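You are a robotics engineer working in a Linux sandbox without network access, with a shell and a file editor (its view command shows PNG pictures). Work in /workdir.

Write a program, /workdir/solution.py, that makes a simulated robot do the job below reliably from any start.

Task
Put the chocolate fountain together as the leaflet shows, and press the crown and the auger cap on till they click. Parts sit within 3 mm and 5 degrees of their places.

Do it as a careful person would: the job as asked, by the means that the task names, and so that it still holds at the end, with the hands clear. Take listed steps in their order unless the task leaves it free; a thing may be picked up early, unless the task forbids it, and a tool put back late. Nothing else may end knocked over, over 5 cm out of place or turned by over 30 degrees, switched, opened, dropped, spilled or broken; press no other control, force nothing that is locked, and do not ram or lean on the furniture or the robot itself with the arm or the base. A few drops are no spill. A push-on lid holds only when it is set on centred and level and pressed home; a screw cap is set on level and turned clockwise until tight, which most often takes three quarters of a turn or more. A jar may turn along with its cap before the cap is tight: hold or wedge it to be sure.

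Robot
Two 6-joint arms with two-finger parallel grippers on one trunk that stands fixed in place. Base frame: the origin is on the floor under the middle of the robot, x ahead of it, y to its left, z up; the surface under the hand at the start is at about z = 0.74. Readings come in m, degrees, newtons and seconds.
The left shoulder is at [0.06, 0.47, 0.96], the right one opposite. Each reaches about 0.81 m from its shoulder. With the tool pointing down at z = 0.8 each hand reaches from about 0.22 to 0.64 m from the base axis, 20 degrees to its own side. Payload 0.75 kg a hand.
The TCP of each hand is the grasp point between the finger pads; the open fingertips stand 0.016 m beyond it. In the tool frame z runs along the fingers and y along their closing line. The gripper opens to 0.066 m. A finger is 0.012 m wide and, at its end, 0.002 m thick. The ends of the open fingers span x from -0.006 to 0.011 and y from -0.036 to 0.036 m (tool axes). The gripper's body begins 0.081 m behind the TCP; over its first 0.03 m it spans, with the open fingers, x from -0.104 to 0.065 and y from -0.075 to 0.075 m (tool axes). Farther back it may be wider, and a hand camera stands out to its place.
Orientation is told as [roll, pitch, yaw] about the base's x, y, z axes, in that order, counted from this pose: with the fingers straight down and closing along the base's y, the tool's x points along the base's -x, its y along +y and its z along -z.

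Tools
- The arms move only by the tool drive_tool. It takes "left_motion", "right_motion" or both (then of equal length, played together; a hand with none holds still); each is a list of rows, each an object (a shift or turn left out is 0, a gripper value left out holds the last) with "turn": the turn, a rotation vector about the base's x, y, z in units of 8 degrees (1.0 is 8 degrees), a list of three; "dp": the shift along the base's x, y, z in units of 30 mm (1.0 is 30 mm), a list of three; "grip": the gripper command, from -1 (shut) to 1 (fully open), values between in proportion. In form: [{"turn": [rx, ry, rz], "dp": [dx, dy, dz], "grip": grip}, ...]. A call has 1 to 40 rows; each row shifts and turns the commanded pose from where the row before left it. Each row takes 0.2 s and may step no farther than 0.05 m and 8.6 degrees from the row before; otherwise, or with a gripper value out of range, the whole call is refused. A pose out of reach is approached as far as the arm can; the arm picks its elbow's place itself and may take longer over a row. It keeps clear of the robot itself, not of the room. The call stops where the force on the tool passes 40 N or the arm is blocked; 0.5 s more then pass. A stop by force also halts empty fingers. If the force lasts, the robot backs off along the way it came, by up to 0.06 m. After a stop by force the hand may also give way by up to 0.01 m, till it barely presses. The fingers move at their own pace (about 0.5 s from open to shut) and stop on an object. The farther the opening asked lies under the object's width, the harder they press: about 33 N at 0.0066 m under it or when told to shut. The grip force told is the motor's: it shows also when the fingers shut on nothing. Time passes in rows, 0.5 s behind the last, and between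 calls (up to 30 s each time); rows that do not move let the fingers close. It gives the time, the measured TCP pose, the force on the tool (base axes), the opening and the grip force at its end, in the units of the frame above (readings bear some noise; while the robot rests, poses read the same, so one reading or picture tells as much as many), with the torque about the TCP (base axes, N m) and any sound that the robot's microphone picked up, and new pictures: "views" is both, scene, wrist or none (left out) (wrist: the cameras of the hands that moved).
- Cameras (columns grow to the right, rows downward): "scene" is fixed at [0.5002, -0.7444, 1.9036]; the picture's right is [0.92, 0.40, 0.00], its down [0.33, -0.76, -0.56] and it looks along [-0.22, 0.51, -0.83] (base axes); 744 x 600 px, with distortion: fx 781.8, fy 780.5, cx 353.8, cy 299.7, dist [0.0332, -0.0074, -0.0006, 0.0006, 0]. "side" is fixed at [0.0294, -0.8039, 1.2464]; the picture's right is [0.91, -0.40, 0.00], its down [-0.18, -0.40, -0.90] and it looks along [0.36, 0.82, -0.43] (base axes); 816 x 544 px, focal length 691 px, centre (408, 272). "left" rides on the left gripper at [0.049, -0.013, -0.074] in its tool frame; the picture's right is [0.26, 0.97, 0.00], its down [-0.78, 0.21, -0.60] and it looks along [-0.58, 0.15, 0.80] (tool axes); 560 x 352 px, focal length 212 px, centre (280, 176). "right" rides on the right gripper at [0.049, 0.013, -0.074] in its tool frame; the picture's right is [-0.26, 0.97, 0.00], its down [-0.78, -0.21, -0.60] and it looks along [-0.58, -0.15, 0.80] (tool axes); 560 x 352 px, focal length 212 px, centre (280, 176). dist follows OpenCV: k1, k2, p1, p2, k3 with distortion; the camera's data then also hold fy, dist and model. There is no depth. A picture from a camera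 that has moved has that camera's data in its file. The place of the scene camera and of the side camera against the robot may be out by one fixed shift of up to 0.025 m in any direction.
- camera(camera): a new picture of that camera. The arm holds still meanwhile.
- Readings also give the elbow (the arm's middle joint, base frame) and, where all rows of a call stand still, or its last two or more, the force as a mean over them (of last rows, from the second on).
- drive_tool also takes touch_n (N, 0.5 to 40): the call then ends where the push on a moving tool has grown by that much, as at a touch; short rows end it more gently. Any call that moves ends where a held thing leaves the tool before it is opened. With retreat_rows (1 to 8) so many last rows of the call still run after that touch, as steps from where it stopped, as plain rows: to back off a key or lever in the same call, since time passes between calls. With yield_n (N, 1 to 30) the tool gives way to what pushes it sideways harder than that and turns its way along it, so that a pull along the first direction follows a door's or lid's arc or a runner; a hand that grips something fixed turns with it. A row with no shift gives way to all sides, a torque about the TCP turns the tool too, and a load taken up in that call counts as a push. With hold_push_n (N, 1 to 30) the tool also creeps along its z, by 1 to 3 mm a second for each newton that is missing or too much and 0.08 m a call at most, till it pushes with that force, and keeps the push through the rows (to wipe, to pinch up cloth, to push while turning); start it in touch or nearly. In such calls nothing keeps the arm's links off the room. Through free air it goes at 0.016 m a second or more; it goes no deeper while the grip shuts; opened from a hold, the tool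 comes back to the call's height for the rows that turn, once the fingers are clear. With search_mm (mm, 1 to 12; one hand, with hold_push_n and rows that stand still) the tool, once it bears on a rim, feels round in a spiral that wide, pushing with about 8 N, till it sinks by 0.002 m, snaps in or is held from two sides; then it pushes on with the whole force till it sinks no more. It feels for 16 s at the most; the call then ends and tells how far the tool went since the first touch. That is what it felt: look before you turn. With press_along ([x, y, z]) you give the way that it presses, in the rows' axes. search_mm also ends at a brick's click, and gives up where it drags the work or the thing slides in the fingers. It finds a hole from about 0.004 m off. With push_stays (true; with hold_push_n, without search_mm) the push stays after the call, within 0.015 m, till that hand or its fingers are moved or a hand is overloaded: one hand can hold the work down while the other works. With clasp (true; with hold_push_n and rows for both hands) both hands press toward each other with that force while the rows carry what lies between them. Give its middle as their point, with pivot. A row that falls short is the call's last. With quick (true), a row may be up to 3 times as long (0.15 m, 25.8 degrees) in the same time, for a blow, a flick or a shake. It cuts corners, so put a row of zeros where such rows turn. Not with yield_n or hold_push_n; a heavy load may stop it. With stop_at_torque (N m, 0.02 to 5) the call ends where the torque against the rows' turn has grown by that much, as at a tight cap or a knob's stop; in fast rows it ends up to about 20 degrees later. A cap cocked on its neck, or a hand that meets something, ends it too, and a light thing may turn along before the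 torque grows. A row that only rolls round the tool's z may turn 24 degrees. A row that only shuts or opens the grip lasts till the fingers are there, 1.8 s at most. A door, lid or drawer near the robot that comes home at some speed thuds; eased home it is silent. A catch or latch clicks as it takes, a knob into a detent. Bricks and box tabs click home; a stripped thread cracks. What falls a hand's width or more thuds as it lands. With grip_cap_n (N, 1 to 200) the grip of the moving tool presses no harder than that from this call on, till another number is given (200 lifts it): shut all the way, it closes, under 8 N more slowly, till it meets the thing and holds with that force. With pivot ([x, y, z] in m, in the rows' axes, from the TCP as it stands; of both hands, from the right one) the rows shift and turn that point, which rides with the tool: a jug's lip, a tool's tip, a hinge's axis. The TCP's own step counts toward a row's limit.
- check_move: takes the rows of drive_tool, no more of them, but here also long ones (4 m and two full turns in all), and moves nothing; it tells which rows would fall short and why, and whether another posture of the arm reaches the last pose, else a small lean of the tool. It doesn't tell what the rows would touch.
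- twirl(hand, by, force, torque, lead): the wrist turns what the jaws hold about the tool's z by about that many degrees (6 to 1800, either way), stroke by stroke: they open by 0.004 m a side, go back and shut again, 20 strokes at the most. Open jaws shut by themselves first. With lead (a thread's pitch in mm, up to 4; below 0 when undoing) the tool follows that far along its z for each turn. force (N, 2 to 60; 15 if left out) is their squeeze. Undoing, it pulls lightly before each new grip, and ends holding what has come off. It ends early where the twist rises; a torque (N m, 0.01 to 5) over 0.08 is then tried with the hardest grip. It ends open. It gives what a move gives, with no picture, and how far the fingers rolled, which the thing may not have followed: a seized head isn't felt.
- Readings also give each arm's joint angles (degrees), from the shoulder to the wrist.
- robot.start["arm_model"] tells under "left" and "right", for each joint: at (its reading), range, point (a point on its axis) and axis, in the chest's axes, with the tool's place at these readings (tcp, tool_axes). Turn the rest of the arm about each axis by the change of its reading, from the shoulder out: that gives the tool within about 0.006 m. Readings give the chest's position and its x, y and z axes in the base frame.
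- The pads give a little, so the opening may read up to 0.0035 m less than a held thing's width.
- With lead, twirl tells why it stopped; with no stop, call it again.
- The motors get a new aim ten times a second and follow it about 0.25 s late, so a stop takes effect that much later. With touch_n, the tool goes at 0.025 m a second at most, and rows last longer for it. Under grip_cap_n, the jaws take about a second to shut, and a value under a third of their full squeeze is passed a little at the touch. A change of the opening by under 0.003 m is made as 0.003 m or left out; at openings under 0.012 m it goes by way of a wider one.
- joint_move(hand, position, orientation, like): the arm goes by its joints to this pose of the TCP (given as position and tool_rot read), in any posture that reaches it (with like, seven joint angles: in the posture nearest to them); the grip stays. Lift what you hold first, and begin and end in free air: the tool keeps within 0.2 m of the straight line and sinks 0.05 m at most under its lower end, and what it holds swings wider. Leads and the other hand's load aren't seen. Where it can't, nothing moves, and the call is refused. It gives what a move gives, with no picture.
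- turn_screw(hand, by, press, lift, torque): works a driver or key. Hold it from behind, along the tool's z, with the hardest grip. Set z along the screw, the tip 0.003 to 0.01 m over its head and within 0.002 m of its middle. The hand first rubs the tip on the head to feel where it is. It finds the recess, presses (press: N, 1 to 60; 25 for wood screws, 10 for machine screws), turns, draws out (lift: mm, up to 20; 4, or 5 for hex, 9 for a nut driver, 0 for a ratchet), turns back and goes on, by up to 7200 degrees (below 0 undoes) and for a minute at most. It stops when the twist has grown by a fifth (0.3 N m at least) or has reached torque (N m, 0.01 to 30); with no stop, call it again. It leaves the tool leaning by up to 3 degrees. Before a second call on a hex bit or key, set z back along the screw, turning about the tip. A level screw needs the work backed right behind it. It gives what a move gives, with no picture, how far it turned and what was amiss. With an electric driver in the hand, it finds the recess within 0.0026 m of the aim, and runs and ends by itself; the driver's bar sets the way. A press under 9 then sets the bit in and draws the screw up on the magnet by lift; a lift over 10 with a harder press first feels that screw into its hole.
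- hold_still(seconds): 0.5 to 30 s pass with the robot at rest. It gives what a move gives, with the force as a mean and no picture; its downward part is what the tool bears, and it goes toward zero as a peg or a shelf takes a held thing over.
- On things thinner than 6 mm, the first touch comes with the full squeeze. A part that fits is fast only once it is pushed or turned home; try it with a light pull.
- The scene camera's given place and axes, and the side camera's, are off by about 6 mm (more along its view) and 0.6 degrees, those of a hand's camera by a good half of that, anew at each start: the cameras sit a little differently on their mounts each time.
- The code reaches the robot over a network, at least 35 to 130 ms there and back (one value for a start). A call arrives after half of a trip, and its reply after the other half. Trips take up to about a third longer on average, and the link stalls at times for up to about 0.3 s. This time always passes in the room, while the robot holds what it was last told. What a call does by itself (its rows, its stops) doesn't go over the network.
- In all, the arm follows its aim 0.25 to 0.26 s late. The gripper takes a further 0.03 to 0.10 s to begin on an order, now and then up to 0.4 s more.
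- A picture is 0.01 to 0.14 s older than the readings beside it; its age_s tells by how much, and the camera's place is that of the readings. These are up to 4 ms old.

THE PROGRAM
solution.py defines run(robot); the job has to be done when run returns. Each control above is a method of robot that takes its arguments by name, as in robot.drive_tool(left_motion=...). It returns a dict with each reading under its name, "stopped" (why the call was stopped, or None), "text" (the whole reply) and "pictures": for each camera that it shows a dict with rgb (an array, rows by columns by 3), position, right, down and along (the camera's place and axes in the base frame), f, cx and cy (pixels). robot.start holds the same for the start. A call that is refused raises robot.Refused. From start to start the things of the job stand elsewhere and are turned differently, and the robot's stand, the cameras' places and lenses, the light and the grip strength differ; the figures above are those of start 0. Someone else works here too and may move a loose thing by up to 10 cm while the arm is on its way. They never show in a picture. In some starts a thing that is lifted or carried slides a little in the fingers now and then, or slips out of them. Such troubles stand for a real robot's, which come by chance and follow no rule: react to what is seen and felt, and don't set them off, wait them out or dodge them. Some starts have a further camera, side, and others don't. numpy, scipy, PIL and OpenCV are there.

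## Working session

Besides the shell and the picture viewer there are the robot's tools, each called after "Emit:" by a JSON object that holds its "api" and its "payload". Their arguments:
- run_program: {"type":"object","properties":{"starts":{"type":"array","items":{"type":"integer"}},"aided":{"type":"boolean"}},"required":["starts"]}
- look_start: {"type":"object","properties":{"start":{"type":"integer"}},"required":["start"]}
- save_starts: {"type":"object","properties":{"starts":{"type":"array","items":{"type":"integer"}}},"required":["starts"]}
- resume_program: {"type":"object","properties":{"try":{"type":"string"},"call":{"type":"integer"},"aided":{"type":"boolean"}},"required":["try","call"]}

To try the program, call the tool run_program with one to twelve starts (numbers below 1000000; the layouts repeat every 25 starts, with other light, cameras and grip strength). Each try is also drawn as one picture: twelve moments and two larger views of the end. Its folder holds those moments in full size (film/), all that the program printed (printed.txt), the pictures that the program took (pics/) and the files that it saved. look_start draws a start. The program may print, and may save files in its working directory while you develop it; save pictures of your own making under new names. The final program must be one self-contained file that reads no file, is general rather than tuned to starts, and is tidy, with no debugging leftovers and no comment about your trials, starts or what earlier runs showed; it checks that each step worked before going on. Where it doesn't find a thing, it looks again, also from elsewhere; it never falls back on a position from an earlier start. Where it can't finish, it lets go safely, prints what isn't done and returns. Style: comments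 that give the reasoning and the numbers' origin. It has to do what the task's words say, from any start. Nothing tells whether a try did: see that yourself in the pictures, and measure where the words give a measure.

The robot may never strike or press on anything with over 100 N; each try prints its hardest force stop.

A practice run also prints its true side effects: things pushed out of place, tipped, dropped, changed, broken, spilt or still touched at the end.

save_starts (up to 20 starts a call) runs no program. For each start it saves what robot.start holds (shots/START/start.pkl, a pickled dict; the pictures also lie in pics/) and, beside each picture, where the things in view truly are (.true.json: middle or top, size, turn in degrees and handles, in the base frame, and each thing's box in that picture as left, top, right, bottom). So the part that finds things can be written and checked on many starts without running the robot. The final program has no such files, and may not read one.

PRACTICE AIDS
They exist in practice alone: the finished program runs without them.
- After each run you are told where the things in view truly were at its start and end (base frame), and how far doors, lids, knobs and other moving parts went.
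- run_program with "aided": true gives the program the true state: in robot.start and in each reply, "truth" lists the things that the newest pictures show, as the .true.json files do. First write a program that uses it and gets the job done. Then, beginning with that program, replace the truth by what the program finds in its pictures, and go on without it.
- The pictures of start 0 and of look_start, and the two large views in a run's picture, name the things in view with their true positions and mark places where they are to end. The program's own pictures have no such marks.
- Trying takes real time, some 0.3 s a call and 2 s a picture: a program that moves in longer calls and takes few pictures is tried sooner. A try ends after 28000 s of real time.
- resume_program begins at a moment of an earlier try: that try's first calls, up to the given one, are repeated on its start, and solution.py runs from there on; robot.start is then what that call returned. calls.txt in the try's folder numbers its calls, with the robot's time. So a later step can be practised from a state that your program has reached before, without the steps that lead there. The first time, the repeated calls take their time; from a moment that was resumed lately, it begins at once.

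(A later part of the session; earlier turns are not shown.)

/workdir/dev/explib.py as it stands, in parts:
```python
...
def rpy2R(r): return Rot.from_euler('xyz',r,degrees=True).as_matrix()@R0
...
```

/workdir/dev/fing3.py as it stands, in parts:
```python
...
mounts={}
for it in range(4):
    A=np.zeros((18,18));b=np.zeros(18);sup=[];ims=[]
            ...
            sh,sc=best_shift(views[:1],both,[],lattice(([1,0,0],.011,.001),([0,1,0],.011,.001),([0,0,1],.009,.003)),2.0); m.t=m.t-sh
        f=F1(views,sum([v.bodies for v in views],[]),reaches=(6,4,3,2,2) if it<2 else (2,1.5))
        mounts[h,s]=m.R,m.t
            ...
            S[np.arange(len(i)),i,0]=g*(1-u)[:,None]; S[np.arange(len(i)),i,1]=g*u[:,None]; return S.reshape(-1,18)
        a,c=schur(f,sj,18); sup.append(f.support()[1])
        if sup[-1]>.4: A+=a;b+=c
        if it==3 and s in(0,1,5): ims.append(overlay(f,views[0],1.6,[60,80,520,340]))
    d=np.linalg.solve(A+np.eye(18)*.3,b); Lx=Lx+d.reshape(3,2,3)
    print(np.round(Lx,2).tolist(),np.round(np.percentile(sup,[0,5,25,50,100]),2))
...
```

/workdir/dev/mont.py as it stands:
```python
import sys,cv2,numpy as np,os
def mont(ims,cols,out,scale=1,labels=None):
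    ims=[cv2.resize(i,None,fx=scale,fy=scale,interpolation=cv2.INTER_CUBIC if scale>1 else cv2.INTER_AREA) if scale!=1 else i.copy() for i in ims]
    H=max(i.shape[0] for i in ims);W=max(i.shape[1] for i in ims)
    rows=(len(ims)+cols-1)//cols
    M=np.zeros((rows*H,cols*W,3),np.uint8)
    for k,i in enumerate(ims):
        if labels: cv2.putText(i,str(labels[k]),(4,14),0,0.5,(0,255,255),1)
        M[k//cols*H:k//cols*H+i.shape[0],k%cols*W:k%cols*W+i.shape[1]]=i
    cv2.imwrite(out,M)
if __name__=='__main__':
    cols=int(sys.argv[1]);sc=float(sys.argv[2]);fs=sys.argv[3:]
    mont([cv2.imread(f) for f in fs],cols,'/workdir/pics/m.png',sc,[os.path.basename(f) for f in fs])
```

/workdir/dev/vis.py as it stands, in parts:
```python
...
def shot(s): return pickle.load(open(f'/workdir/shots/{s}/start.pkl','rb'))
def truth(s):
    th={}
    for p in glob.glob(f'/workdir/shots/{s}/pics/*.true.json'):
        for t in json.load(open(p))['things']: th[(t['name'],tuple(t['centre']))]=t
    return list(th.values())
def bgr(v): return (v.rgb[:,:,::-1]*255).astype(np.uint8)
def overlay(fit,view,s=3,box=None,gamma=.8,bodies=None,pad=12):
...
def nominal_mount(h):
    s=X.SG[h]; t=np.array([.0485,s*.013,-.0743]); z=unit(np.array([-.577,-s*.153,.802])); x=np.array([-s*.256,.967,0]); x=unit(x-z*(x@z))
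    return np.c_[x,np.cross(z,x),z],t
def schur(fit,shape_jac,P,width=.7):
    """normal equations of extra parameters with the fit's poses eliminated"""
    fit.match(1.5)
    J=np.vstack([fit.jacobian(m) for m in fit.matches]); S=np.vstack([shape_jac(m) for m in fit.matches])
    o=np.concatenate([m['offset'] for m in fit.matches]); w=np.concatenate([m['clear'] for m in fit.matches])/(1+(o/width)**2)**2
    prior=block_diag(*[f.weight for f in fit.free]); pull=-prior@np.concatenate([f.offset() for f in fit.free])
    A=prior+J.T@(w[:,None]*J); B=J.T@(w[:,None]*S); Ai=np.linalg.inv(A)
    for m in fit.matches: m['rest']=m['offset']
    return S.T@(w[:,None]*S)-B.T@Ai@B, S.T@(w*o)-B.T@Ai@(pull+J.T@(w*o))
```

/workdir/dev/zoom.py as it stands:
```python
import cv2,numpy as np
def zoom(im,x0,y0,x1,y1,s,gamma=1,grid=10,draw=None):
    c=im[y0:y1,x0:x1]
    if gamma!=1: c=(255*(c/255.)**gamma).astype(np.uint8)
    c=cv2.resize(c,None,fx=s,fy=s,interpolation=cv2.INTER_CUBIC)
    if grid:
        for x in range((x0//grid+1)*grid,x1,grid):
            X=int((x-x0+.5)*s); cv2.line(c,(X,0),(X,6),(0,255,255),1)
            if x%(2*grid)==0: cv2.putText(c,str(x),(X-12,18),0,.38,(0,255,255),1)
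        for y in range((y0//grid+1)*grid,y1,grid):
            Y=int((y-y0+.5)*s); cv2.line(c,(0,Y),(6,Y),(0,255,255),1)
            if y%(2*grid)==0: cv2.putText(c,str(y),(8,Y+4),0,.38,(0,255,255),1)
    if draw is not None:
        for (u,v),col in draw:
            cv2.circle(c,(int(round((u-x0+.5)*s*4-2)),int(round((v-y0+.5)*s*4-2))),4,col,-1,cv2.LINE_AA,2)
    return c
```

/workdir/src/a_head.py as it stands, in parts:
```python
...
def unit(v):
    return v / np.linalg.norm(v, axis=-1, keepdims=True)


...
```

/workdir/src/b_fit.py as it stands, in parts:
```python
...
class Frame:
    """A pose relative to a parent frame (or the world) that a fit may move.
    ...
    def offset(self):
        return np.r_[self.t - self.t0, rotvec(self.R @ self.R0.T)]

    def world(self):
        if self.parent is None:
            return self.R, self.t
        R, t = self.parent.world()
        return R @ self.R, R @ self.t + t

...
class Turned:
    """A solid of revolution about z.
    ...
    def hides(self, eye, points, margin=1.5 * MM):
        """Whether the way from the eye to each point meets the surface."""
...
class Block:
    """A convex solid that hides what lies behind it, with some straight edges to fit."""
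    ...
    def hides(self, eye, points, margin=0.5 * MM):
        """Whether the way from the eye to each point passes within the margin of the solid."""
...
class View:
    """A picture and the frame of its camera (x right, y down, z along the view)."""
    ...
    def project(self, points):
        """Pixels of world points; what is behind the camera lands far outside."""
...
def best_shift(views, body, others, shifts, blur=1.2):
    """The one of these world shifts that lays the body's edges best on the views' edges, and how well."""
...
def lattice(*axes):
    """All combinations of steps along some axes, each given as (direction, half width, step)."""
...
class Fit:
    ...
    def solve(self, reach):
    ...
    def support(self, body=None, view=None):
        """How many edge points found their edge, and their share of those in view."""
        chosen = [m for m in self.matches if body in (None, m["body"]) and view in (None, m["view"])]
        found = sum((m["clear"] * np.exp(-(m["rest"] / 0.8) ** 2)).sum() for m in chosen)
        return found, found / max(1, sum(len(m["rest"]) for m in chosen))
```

View /workdir/pics/m.png

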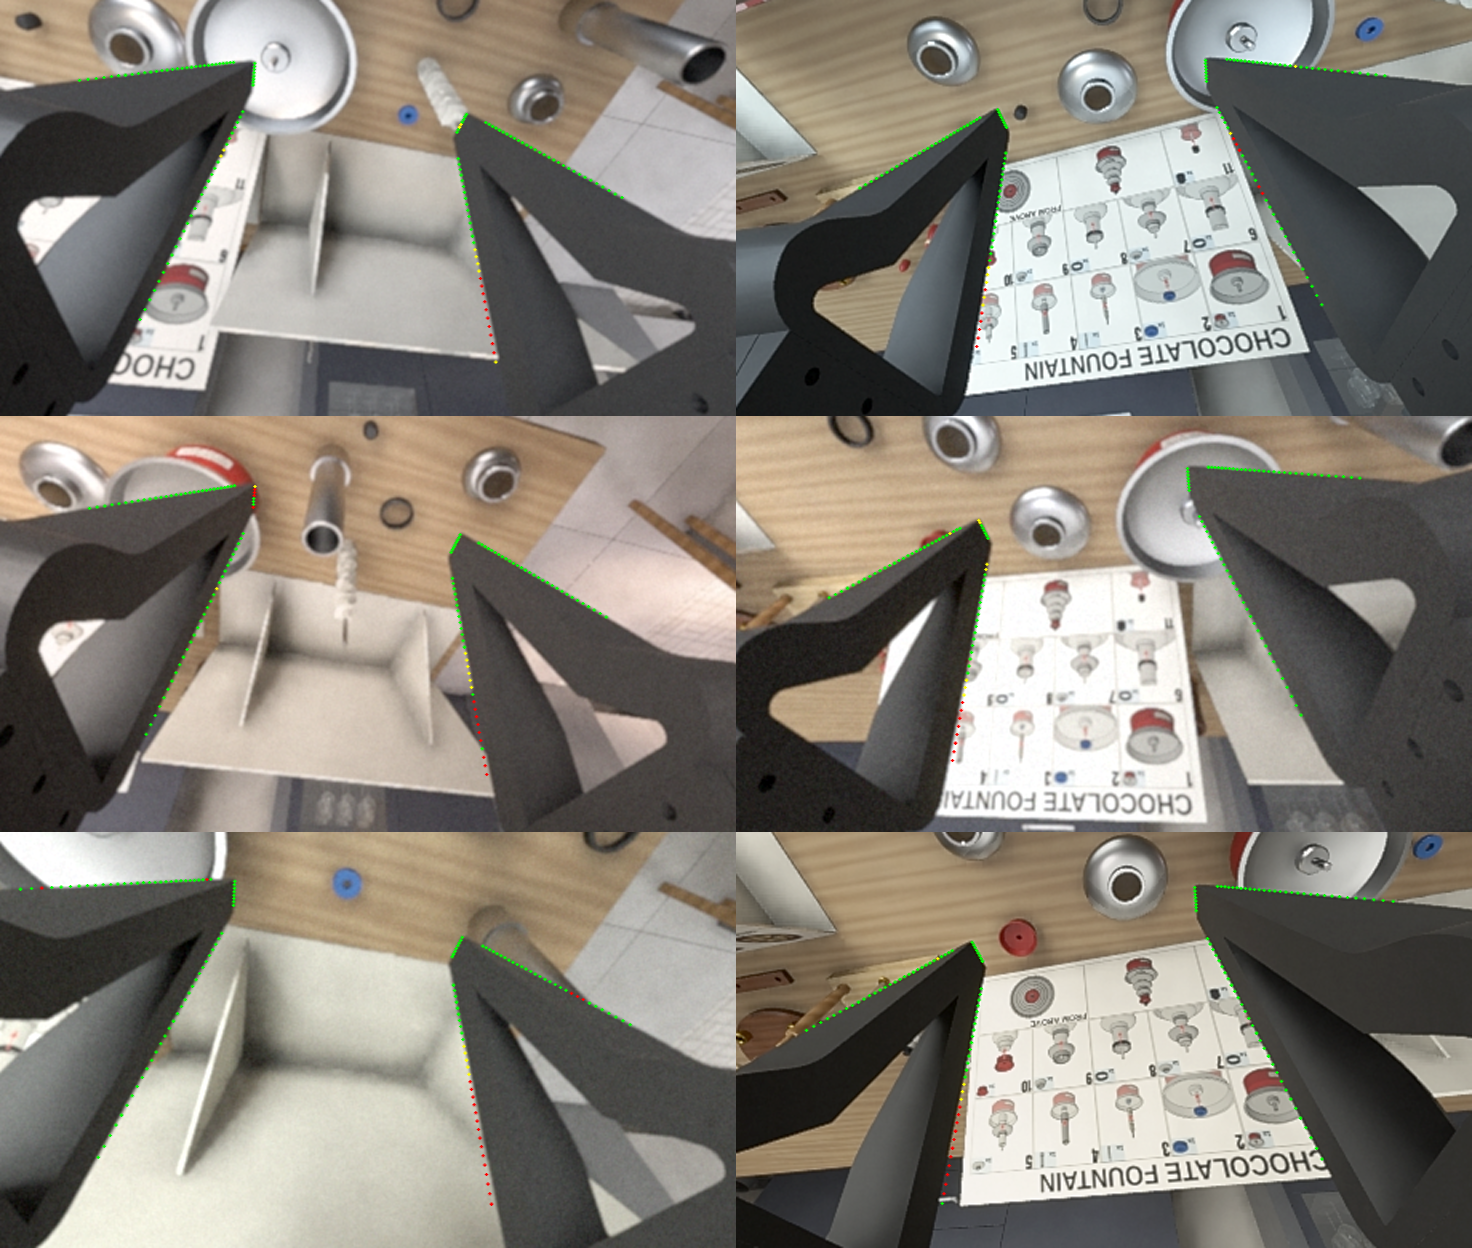

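```bash
cd /workdir/dev; sed -i 's/def schur(fit,shape_jac,P,width=.7):/def schur(fit,shape_jac,P,width=.7,reach=1.5):/; s/    fit.match(1.5)/    fit.match(reach)/' vis.py
sed -i 's/for it in range(4)/for it in range(10)/; s/a,c=schur(f,sj,18)/a,c=schur(f,sj,18,*((3,6) if it<4 else (.7,1.5)))/; s/if it<2 else (2,1.5)/if it<6 else (2,1.5)/; s/if it==3 and s in(0,1,5)/if it==9 and s in(1,)/; s/np.eye(18)\*.3/np.eye(18)*.1/' fing3.py; python3 fing3.py | tail -9
```

```text
[[[9.58, -0.01, 15.66], [0.54, -0.16, 15.41]], [[-1.1, -0.1, 15.64], [-25.38, 6.61, -51.6]], [[8.15, 2.18, 16.69], [17.81, 22.43, -30.63]]] [0.87 0.89 0.94 0.95 0.98]
[[[9.58, -0.02, 15.66], [0.54, -0.16, 15.41]], [[-1.1, -0.1, 15.64], [-25.38, 6.61, -51.6]], [[8.15, 2.18, 16.69], [17.81, 22.43, -30.63]]] [0.87 0.89 0.94 0.95 0.98]
[[[9.58, -0.01, 15.66], [0.54, -0.16, 15.41]], [[-1.1, -0.1, 15.64], [-25.38, 6.61, -51.6]], [[8.15, 2.18, 16.69], [17.81, 22.43, -30.63]]] [0.87 0.89 0.94 0.95 0.98]
left [-0.26 -0.02  0.33  0.    0.02 -0.03] [2.96 2.19 3.52 0.14 0.14 0.2 ] [7.1 5.7 8.3 0.4 0.4 0.4]
[-3.07  5.34  1.09 -0.03 -0.13  0.14]
[-3.06  5.36  1.   -0.01 -0.1   0.16]
right [ 0.3   0.02 -0.34 -0.01 -0.01  0.07] [2.37 1.84 3.82 0.16 0.13 0.19] [5.3 4.3 7.6 0.4 0.3 0.4]
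[ 1.37  1.9  -0.36 -0.23 -0.02  0.11]
[ 1.33  2.03 -0.27 -0.2   0.01  0.17]
```

```bash
cd /workdir; cat > src/c_model.py <<'E'
# ---------------------------------------------------------------------------
# The hands and the parts (mm, measured from close pictures)
# ---------------------------------------------------------------------------

SIDE = {"left": -1, "right": 1}

# The finger on the tool's +y side, shut.  Its three straight outlines (the tip
# and the two flanks) tell where the hand's camera sits against the fingers.
FINGER_LINES = np.array([[[9.58, 0, 15.66], [0.54, -0.16, 15.41]],
                         [[-1.1, -0.1, 15.64], [-25.38, 6.61, -51.6]],
                         [[8.15, 2.18, 16.69], [17.81, 22.43, -30.63]]])
FINGER_BLADE = [[9.6, 0, 15.7], [-1.1, 0, 15.7], [8.6, 2.3, 16.3], [-1, 2.3, 16], [-28, 7.4, -59],
                [17.8, 22.5, -30.6], [18, 4.6, -30.6], [-21, 30, -55], [20, 7.4, -59], [20, 35, -59]]
FINGER_KNUCKLE = [[x, y, z] for x, z in ((17, -29), (27, -40), (30, -46), (29, -53), (24, -58), (24, -85),
                                         (-22, -85), (-22, -58)) for y in (6, 42)]
FINGER_BLOCKS = {s: (Block(np.multiply(FINGER_BLADE, [1, s, 1]), FINGER_LINES * [1, s, 1]),
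                     Block(np.multiply(FINGER_KNUCKLE, [1, s, 1]))) for s in (-1, 1)}


def fingers(tool, opening):
    """The two blades and the two knuckles of a hand at this opening."""
    return [Frame(t=[0, s * opening / 2, 0], parent=tool, shape=FINGER_BLOCKS[s][i]) for i in (0, 1) for s in (-1, 1)]


E
cat >> dev/vis.py <<'E'
def calib_mount(st,h):
    tool=Frame(); m=Frame(*nominal_mount(h),parent=tool,spread=[.0035]*3+[.004]*3); v=View(st['pictures'][h],m); w=st[h+'_grip_width']
    both=Frame(parent=tool,shape=Block(FINGER_BLADE,np.vstack([(FINGER_LINES+[0,w*500,0])*[1,k,1] for k in (-1,1)])))
    sh,sc=best_shift([v],both,[],lattice(([1,0,0],.011,.001),([0,1,0],.011,.001),([0,0,1],.009,.003)),2.0); m.t=m.t-sh
    Fit([v],[both],reaches=(6,4,3,2,1.5)); return m.R,m.t
class Run:
    def __init__(s,name):
        s.L=pickle.load(open(glob.glob(f'/workdir/runs/{name}*/log.pkl')[0],'rb')); s.m={h:calib_mount(s.L[0][2],h) for h in SIDE}
        s.truth=s.L[0][2].get('truth')
        s.pics=[(i,h) for i,l in enumerate(s.L) for h in SIDE if h in l[2].get('pictures',{})]
    def view(s,i,h,spread=[.01]*3+[.08]*3):
        r=s.L[i][2]; tool=Frame(X.rpy2R(r[h+'_tool_rot']),r[h+'_position'],spread=spread)
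        v=View(r['pictures'][h],Frame(*s.m[h],parent=tool)); v.tool=tool; v.fingers=fingers(tool,r[h+'_grip_width']); v.r=r
        return v
E
cat > dev/fing4.py <<'E'
from vis import *
run=Run('004'); print(run.pics)
R,t=run.m['right']
for sg,ps in {-1:[(223,148),(150,212),(110,218),(88,240),(84,260),(93,287),(203,328),(185,342)],1:[(440,155),(480,145),(515,160),(537,205),(535,224),(468,318)]}.items():
    for u,v in ps:
        d=R@[(u-279.5)/211.5,(v-175.5)/211.5,1]; n=np.array([0,sg,.1]); s=(.033+.00155-n@t)/(n@d); print(sg,((t+s*d)*1e3).round(1))
ims=[]
for run,i,h in ((run,63,'right'),(Run('005'),7,'right')):
    v=run.view(i,h); im=bgr(v).astype(float)**.5*16
    uu,vv=np.meshgrid(np.arange(560),np.arange(352)); Rc,tc=v.frame.world(); P=(np.c_[(uu.ravel()-279.5)/211.5,(vv.ravel()-175.5)/211.5,np.ones(uu.size)])@Rc.T*.5+tc
    hid=np.zeros(len(P),bool)
    for f in v.fingers: R,t=f.world(); hid|=f.shape.hides(R.T@(tc-t),(P-t)@R)
    im[hid.reshape(352,560),2]+=60; ims.append(np.clip(im,0,255).astype(np.uint8))
mont(ims,2,'../pics/m.png',1.4)
E
cd dev; python3 fing4.py
```

```text
[(0, 'left'), (0, 'right'), (1, 'right'), (36, 'right'), (38, 'right'), (41, 'right'), (43, 'right'), (45, 'right'), (48, 'right'), (50, 'right'), (53, 'right'), (55, 'right'), (58, 'right'), (60, 'right'), (63, 'right'), (64, 'right'), (67, 'left'), (70, 'left')]
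-1 [  8.6 -33.   15.3]
-1 [ 19.4 -38.4 -38.4]
-1 [ 26.8 -39.2 -47. ]
-1 [ 27.  -39.9 -53.2]
-1 [ 24.7 -40.2 -56.5]
-1 [ 19.2 -40.5 -59.4]
-1 [-25.9 -39.9 -53.1]
-1 [-18.6 -40.5 -59. ]
1 [ 19.8  38.5 -39.2]
1 [ 26.8  39.3 -47.4]
1 [ 27.4  39.9 -53.4]
1 [ 22.5  40.4 -58.5]
1 [ 19.4  40.5 -59.5]
1 [-18.4  40.5 -59.2]
```

View /workdir/pics/m.png

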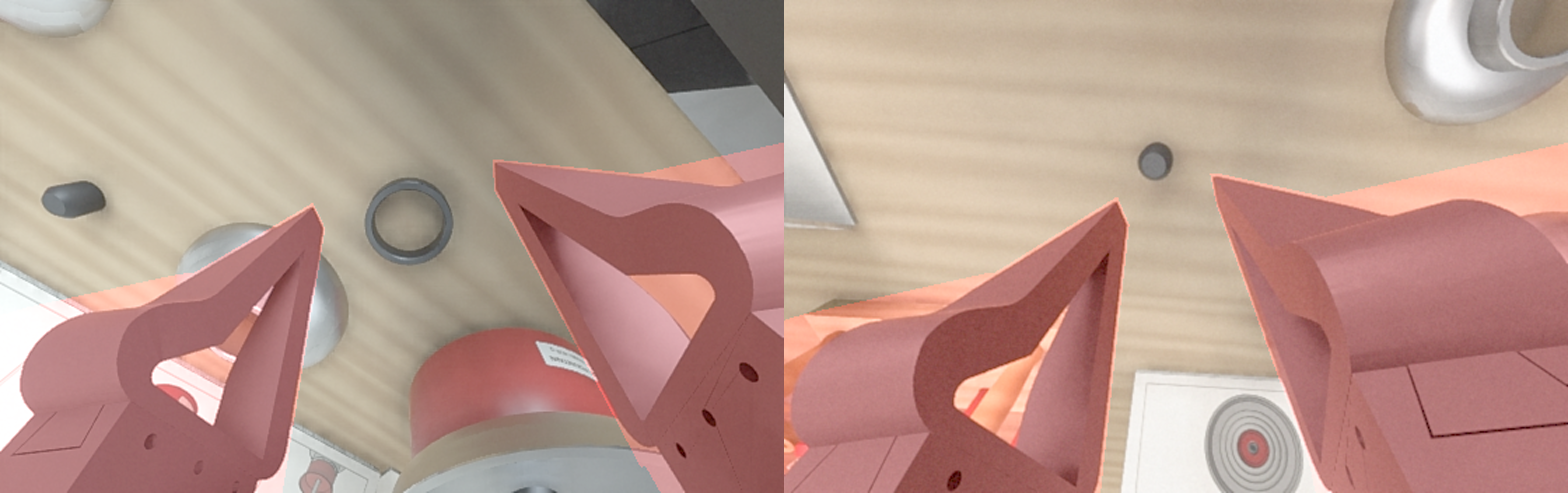

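```bash
cd /workdir; python3 - <<'E'
s=open('src/c_model.py').read()
a=s.index('FINGER_KNUCKLE');b=s.index('FINGER_BLOCKS')
s=s[:a]+'''FINGER_KNUCKLE = [[x, y, z] for y in (6, 36)
                  for x, z in ((18, -35), (27, -45), (28, -54), (21, -60), (21, -85), (-20, -85), (-20, -58))]
'''+s[b:]
open('src/c_model.py','w').write(s)
E
cat > dev/geo.py <<'E'
from vis import *
def dome(R,rc,hc,n=6):
    return [(rc+(R-rc)*np.cos(a),hc*np.sin(a),0) for a in np.linspace(0,np.pi/2,n+1)[1:-1]]
G={'auger bearing':[(4.4,0),(12,0),(12,8),(4.4,8),(4.4,0)],
'tier spacer':[(19,0),(23,0),(23,12),(19,12),(19,0)],
'auger cap':[(0,0),(9,0),(9,15,0),(6,20),(0,20)],
'fountain crown':[(0,0),(22,0),(22,13,0),(26,22),(24.5,22),(21,14),(4,14),(4,11)],
'fountain tower':[(15,0),(22,0),(22,35),(17.5,35),(17.5,168),(15,168),(15,0)],
'fountain base':[(0,3),(58,3),(58,62),(68,68,0),(81,92),(79,92),(66,72),(13,72),(13,82),(4,82),(4,102),(0,102)],
'fountain auger':[(0,0),(10,0),(10,18),(7,18),(7,148),(3,148),(3,178),(0,178)]}
for n,R in (('large tier',56),('medium tier',46),('small tier',36)):
    G[n]=[(19,0),(R,0)]+dome(R,22,18)+[(22,18),(22,30),(19,30),(19,0)]
runs={k:Run(k) for k in ('004','005')}
def main_views(name):
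    out=[]
    for k,run in runs.items():
        for i,h in run.pics[2:]:
            v=run.view(i,h)
            for t in run.truth:
                if t['name']==name:
                    c=np.array(t['centre']); px=v.project(c); d=np.linalg.norm(c-v.frame.world()[1])
                    if abs(px[0]-280)<70 and 10<px[1]<250 and d<(.24 if t['size'][2]>.05 else .17): out.append((k,i,h,np.r_[c[:2],.74]))
    return out
def fit_view(k,i,h,c,shape,init=None,reaches=(8,6,4,3,2,2,1.5)):
    v=runs[k].view(i,h); b=Frame(t=c,shape=shape)
    if init is None:
        R=v.frame.world()[0]
        sh,sc=best_shift([v],b,v.fingers,lattice((R[:,0],.02,.001),(R[:,1],.02,.001),(R[:,2],.012,.004)),2.0); v.tool.t=v.tool.t-sh
    else: v.tool.R,v.tool.t=init
    return Fit([v],[b],v.fingers,reaches),v
if __name__=='__main__':
    ims=[];lab=[]
    for name in sys.argv[1:]:
        for k,i,h,c in main_views(name):
            f,v=fit_view(k,i,h,c,Turned(G[name])); ims.append(overlay(f,v,370)); lab.append(f'{k} {i} {f.support()[1]:.2f}'); print(name,lab[-1],(v.tool.offset()*([1e3]*3+[57.3]*3)).round(1))
    mont(ims,5,'../pics/m.png',1,lab)
E
cd dev; python3 geo.py 'fountain base' 'fountain tower'
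```

```text
fountain base 004 36 0.29 [-4.2 -2.3  7.7  0.3 -1.4  0.2]
fountain base 004 38 0.37 [-4.2 -6.8  8.8  1.1 -0.  -0. ]
fountain base 005 42 0.38 [-2.3 -2.5  8.7 -0.2 -0.3  0. ]
fountain base 005 43 0.36 [-5.  -2.5  8.4 -1.1 -1.1  0.2]
fountain base 005 44 0.29 [-1.4  2.   0.5 -0.9 -1.6  0.2]
fountain base 005 45 0.33 [-3.6  3.7  1.5 -1.1 -0.8  1. ]
fountain base 005 46 0.52 [-3.7  1.3 -0.3 -1.1 -2.2  1.7]
fountain base 005 47 0.47 [ 1.2  6.   1.3 -0.7 -1.6  1.1]
fountain tower 004 67 0.55 [-2.8 -2.  12.7 -0.8  1.3  0.3]
fountain tower 005 19 0.62 [ 2.   0.1 -1.3 -1.   1.4  0.1]
fountain tower 005 20 0.78 [ 4.5  0.5 -2.9 -0.8  0.   0.3]
fountain tower 005 21 0.55 [-12.2   6.1  -6.5  -0.5  -1.3   0.3]
fountain tower 005 22 0.51 [ 0.1  6.7 -8.1 -1.3 -1.9  0.9]
fountain tower 005 23 0.47 [ 5.4  4.3 -7.   0.8  2.8  0.5]
```

View /workdir/pics/m.png

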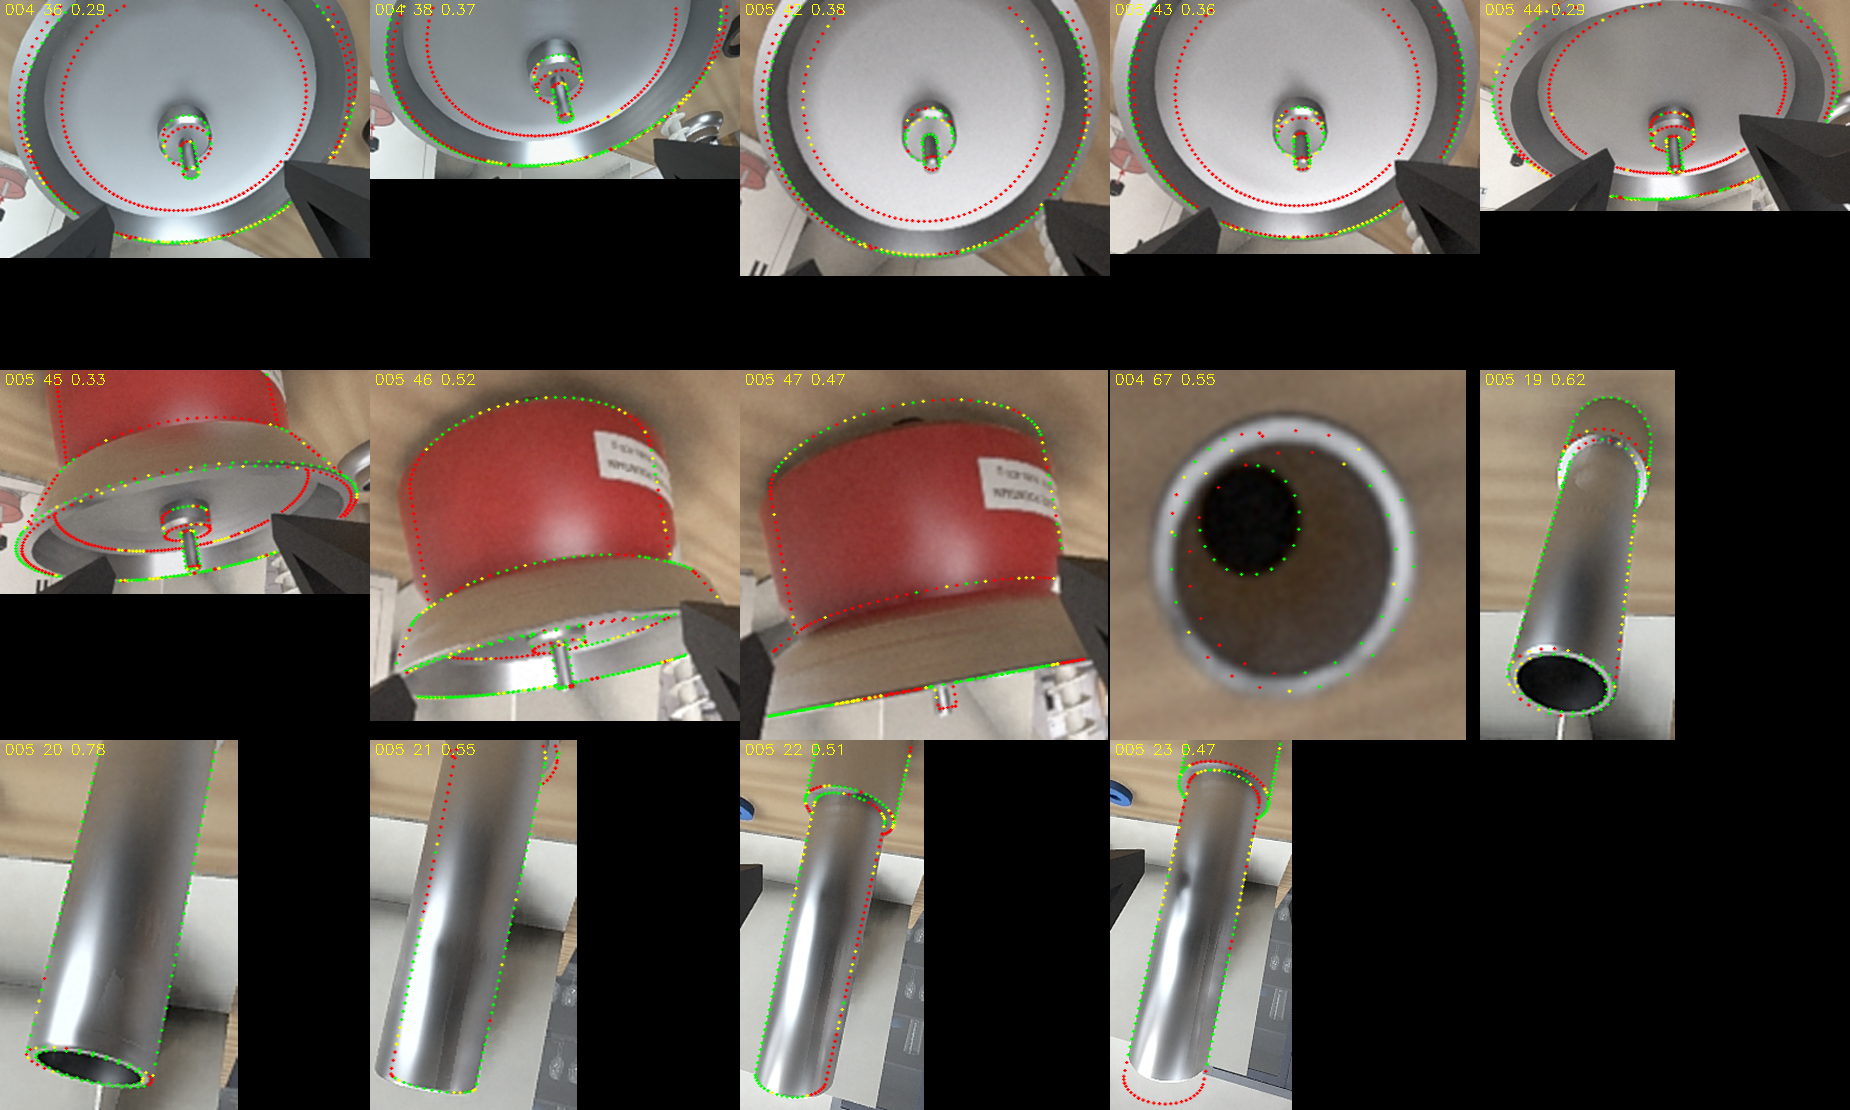

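```bash
cd /workdir/dev; cat > z1.py <<'E'
from vis import *
P='../runs/005_start2/pics/'
I=lambda n:cv2.imread(P+n+'.png')[::-1,::-1].copy()
def Z(n,x0,y0,x1,y1,s): return zoom(I(n),560-x1,352-y1,560-x0,352-y0,s,.8,0)
a=[Z('057_right',120,0,430,190,3),Z('056_right',230,85,330,195,5),Z('058_right',190,10,380,170,3)]
b=[Z('043_left',170,0,310,340,2.4),Z('044_left',210,55,310,200,5.6),Z('040_left',215,30,315,190,5),Z('049_left',190,30,340,160,4)]
def row(x):
    H=max(i.shape[0] for i in x); r=np.hstack([np.pad(i,((0,H-i.shape[0]),(0,4),(0,0))) for i in x]); return np.pad(r,((0,4),(0,2050-r.shape[1]),(0,0)))
cv2.imwrite('../pics/m.png',np.vstack([row(a),row(b)]))
E
python3 z1.py
```

```text
(no output)
```

View /workdir/pics/m.png

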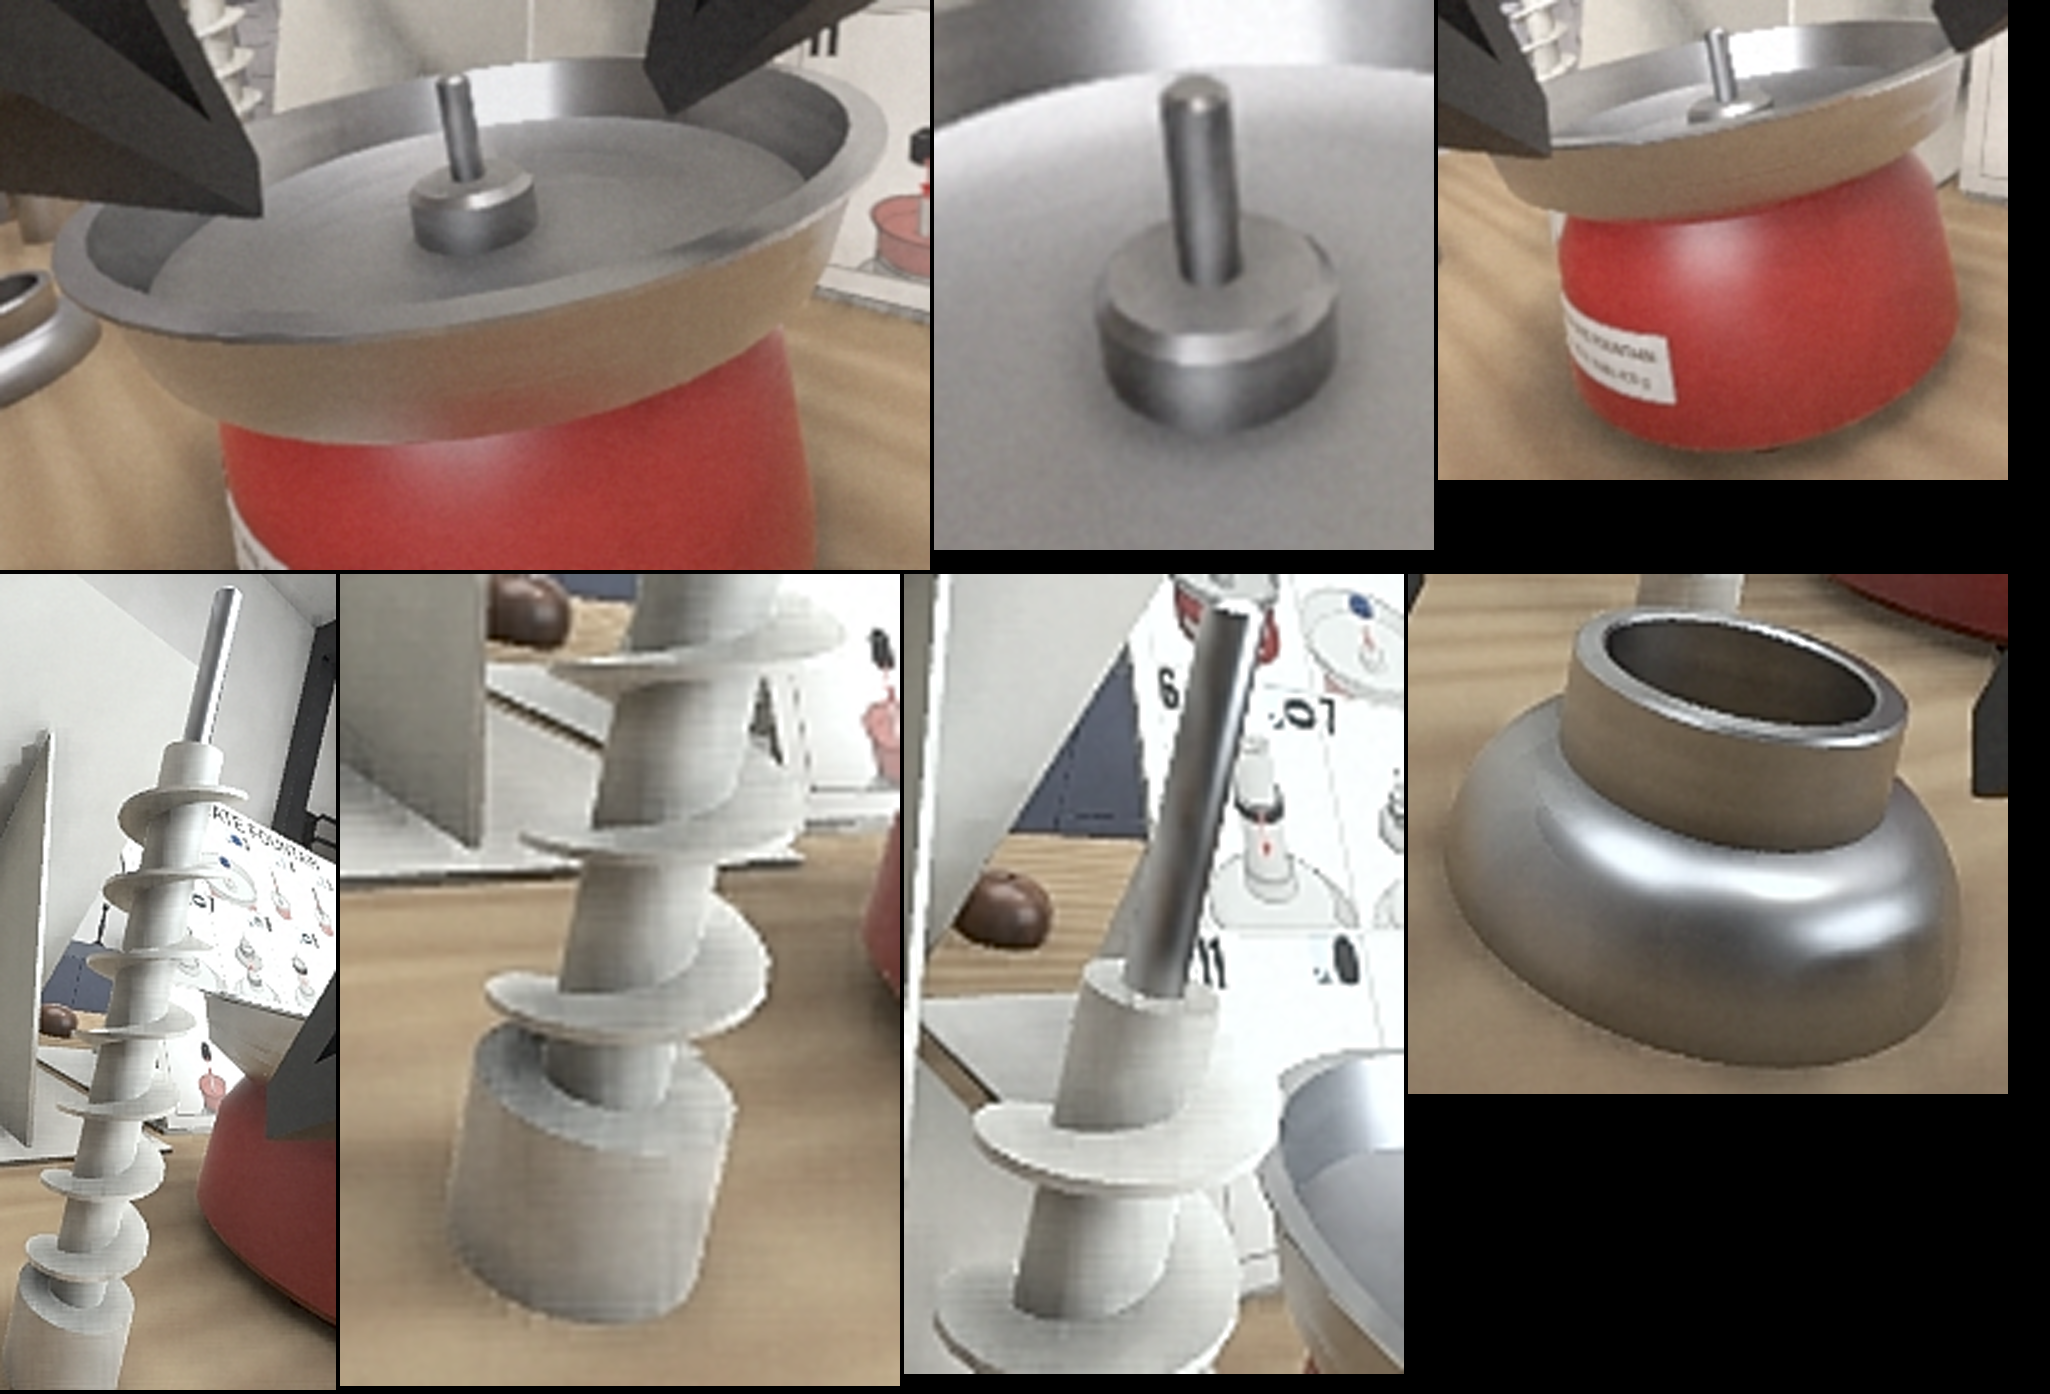

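```bash
cd /workdir/dev; cat > geo2.py <<'E'
from geo import *
import geo
M={}
M['fountain base']=(dict(r0=63,z0=4,r1=59,z1=58,r2=72,z2=66,rr=81,zr=88,ri=76,rf=69,zf=69,rb=13.5,zb=79,rp=3.5,zp=102,r3=78,z3=84),dict(rr=.05,zp=.3),
 lambda p:[(0,p['z0']),(p['r0'],p['z0']),(p['r1'],p['z1'],0),(p['r1']-4,p['z2'],0),(p['r2'],p['z2']),(p['r3'],p['z3'],0),(p['rr'],p['zr']),(p['ri'],p['zr']),(p['rf'],p['zf']),(p['rb'],p['zf']),(p['rb'],p['zb']-1.5,0),(p['rb']-1.5,p['zb'],0),(p['rp'],p['zb'],0),(p['rp'],p['zp']-1,0),(p['rp']-1,p['zp'],0),(0,p['zp'])])
M['fountain tower']=(dict(rs=22,zs=38,r=18,ri=15,h=168),dict(h=.05,rs=.5),lambda p:[(p['ri'],0,0),(p['rs'],0),(p['rs'],p['zs']),(p['r'],p['zs']),(p['r'],p['h']),(p['ri'],p['h']),(p['ri'],0,0)])
M['auger bearing']=(dict(r=12.5,h=8,ri=4.2),dict(h=.2),lambda p:[(p['ri'],0),(p['r'],0),(p['r'],p['h']),(p['ri'],p['h']),(p['ri'],0)])
M['tier spacer']=(dict(r=23,h=12,ri=19),dict(h=.3,r=.05),lambda p:[(p['ri'],0),(p['r'],0),(p['r'],p['h']),(p['ri'],p['h']),(p['ri'],0)])
M['auger cap']=(dict(r=9,h=20,z1=15,r1=6),dict(h=.05,r=.5),lambda p:[(0,0),(p['r'],0),(p['r'],p['z1'],0),(p['r1'],p['h']),(0,p['h'])])
M['fountain crown']=(dict(r0=22,z1=13,r1=22,r=26,h=22,ri=24.5,rf=21,zf=14,rh=4),dict(h=.3,r=.05),lambda p:[(0,0),(p['r0'],0),(p['r1'],p['z1'],0),(p['r'],p['h']),(p['ri'],p['h']),(p['rf'],p['zf']),(p['rh'],p['zf']),(p['rh'],p['zf']-3,0)])
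for n,R in (('large tier',56),('medium tier',46),('small tier',36)):
    d=dome(R,22,17,4)
    M[n]=(dict(R=R,rc=22.5,zc=17,ri=19,h=30,ra=d[0][0],rb=d[1][0],zd=d[2][1]),dict(R=.05,h=.3),
      lambda p,d=d:[(p['ri'],0,0),(p['R'],0),(p['ra'],d[0][1],0),(p['rb'],d[1][1],0),(d[2][0],p['zd'],0),(p['rc'],p['zc']),(p['rc'],p['h']),(p['ri'],p['h']),(p['ri'],0,0)])
M['fountain auger']=(dict(rf=11,zf=20,rc=6.5,zc=146,rs=3,h=178),dict(h=.05),lambda p:[(0,0),(p['rf'],0),(p['rf'],p['zf']),(p['rc'],p['zf']),(p['rc'],p['zc']),(p['rs'],p['zc']),(p['rs'],p['h']),(0,p['h'])])
def fixed_views(name,starts):
    out=[]
    for s in starts:
        st=shot(s)
        for t in truth(s):
            if t['name']==name:
                for c in ('scene','side'): out.append((st['pictures'][c],np.r_[t['centre'][:2],.74]))
    return out
def refine(name,extra=()):
    p,tight,fn=M[name]; p=dict(p); keys=list(p); p0=np.array([p[k] for k in keys],float); x=p0.copy(); sg=np.array([tight.get(k,4) for k in keys])
    vs=main_views(name); init={}; fx=fixed_views(name,extra)
    for it in range(10):
        prof=lambda x:fn(dict(zip(keys,x))); sh=Turned(prof(x)); D=np.array([(Turned(prof(x+1e-3*e)).rz-sh.rz)/1e-3 for e in np.eye(len(x))])
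        A=np.diag(1/sg**2); b=(p0-x)/sg**2; ims=[];lab=[]
        def sj(m):
            R,t=m['body'].world(); loc=(m['points']-t)@R; g=m['slope']@R; rad=(g[:,:2]*unit(loc[:,:2])).sum(1); ix=np.arange(len(sh.rz))
            return np.array([rad*np.interp(m['where'],ix,d[:,0])+g[:,2]*np.interp(m['where'],ix,d[:,1]) for d in D]).T
        wr=(2.5,6) if it<3 else (1.2,3) if it<6 else (.7,1.5)
        for k,i,h,c in vs:
            f,v=fit_view(k,i,h,c,sh,init.get((k,i)) if it>6 else None,(8,6,4,3) if it<3 else (6,4,3,2,1.5) if it<7 else (2,1.5)); init[k,i]=v.tool.R,v.tool.t
            a,c_=schur(f,sj,len(x),*wr)
            if it<6 or f.support()[1]>.35: A+=a;b+=c_
            if it==9: ims.append(overlay(f,v,370)); lab.append(f'{k} {i} {f.support()[1]:.2f}')
        for pic,c in fx:
            v=View(pic); bd=Frame(t=c,shape=sh,spread=[.02,.02,.01,.012,.012,1e-4]); R=v.frame.R
            s_,sc=best_shift([v],bd,[],lattice((R[:,0],.03,.0015),(R[:,1],.03,.0015))); bd.t=bd.t+s_
            f=Fit([v],[bd],reaches=(3,2,1.5))
            if f.support()[1]>.45 and f.matches: a,c_=schur(f,sj,len(x),wr[0]/1.5,wr[1]/1.5+.5); A+=a;b+=c_
        x=x+np.linalg.solve(A,b)
    print(name,{k:float(round(v,2)) for k,v in zip(keys,x)},np.sqrt(np.diag(np.linalg.inv(A))).round(2),lab)
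    return ims,lab
if __name__=='__main__':
    I=[];Lb=[]
    for n in sys.argv[1:]:
        a,b=refine(n,range(0,12)); I+=a;Lb+=b
    mont(I,5,'../pics/m.png',1,Lb)
E
time python3 geo2.py 'fountain base' 'fountain tower'
```

```text
fountain base {'r0': 63.98, 'z0': 7.96, 'r1': 61.02, 'z1': 58.22, 'r2': 70.65, 'z2': 68.77, 'rr': 81.03, 'zr': 90.21, 'ri': 75.92, 'rf': 70.03, 'zf': 72.28, 'rb': 14.37, 'zb': 78.01, 'rp': 3.87, 'zp': 102.17, 'r3': 77.26, 'z3': 83.77} [0.11 0.35 0.31 3.96 0.18 0.35 0.05 0.32 0.06 0.06 0.33 0.11 0.36 0.06 0.29 1.18 2.38] ['004 36 0.83', '004 38 0.83', '005 42 0.87', '005 43 0.90', '005 44 0.77', '005 45 0.72', '005 46 0.70', '005 47 0.64']
fountain tower {'rs': 21.98, 'zs': 40.18, 'r': 18.19, 'ri': 14.83, 'h': 168.01} [0.06 0.15 0.04 0.11 0.05] ['004 67 0.44', '005 19 0.84', '005 20 0.79', '005 21 0.88', '005 22 0.83', '005 23 0.82']
real	1m6.655s
user	1m2.487s
sys	0m5.852s
```

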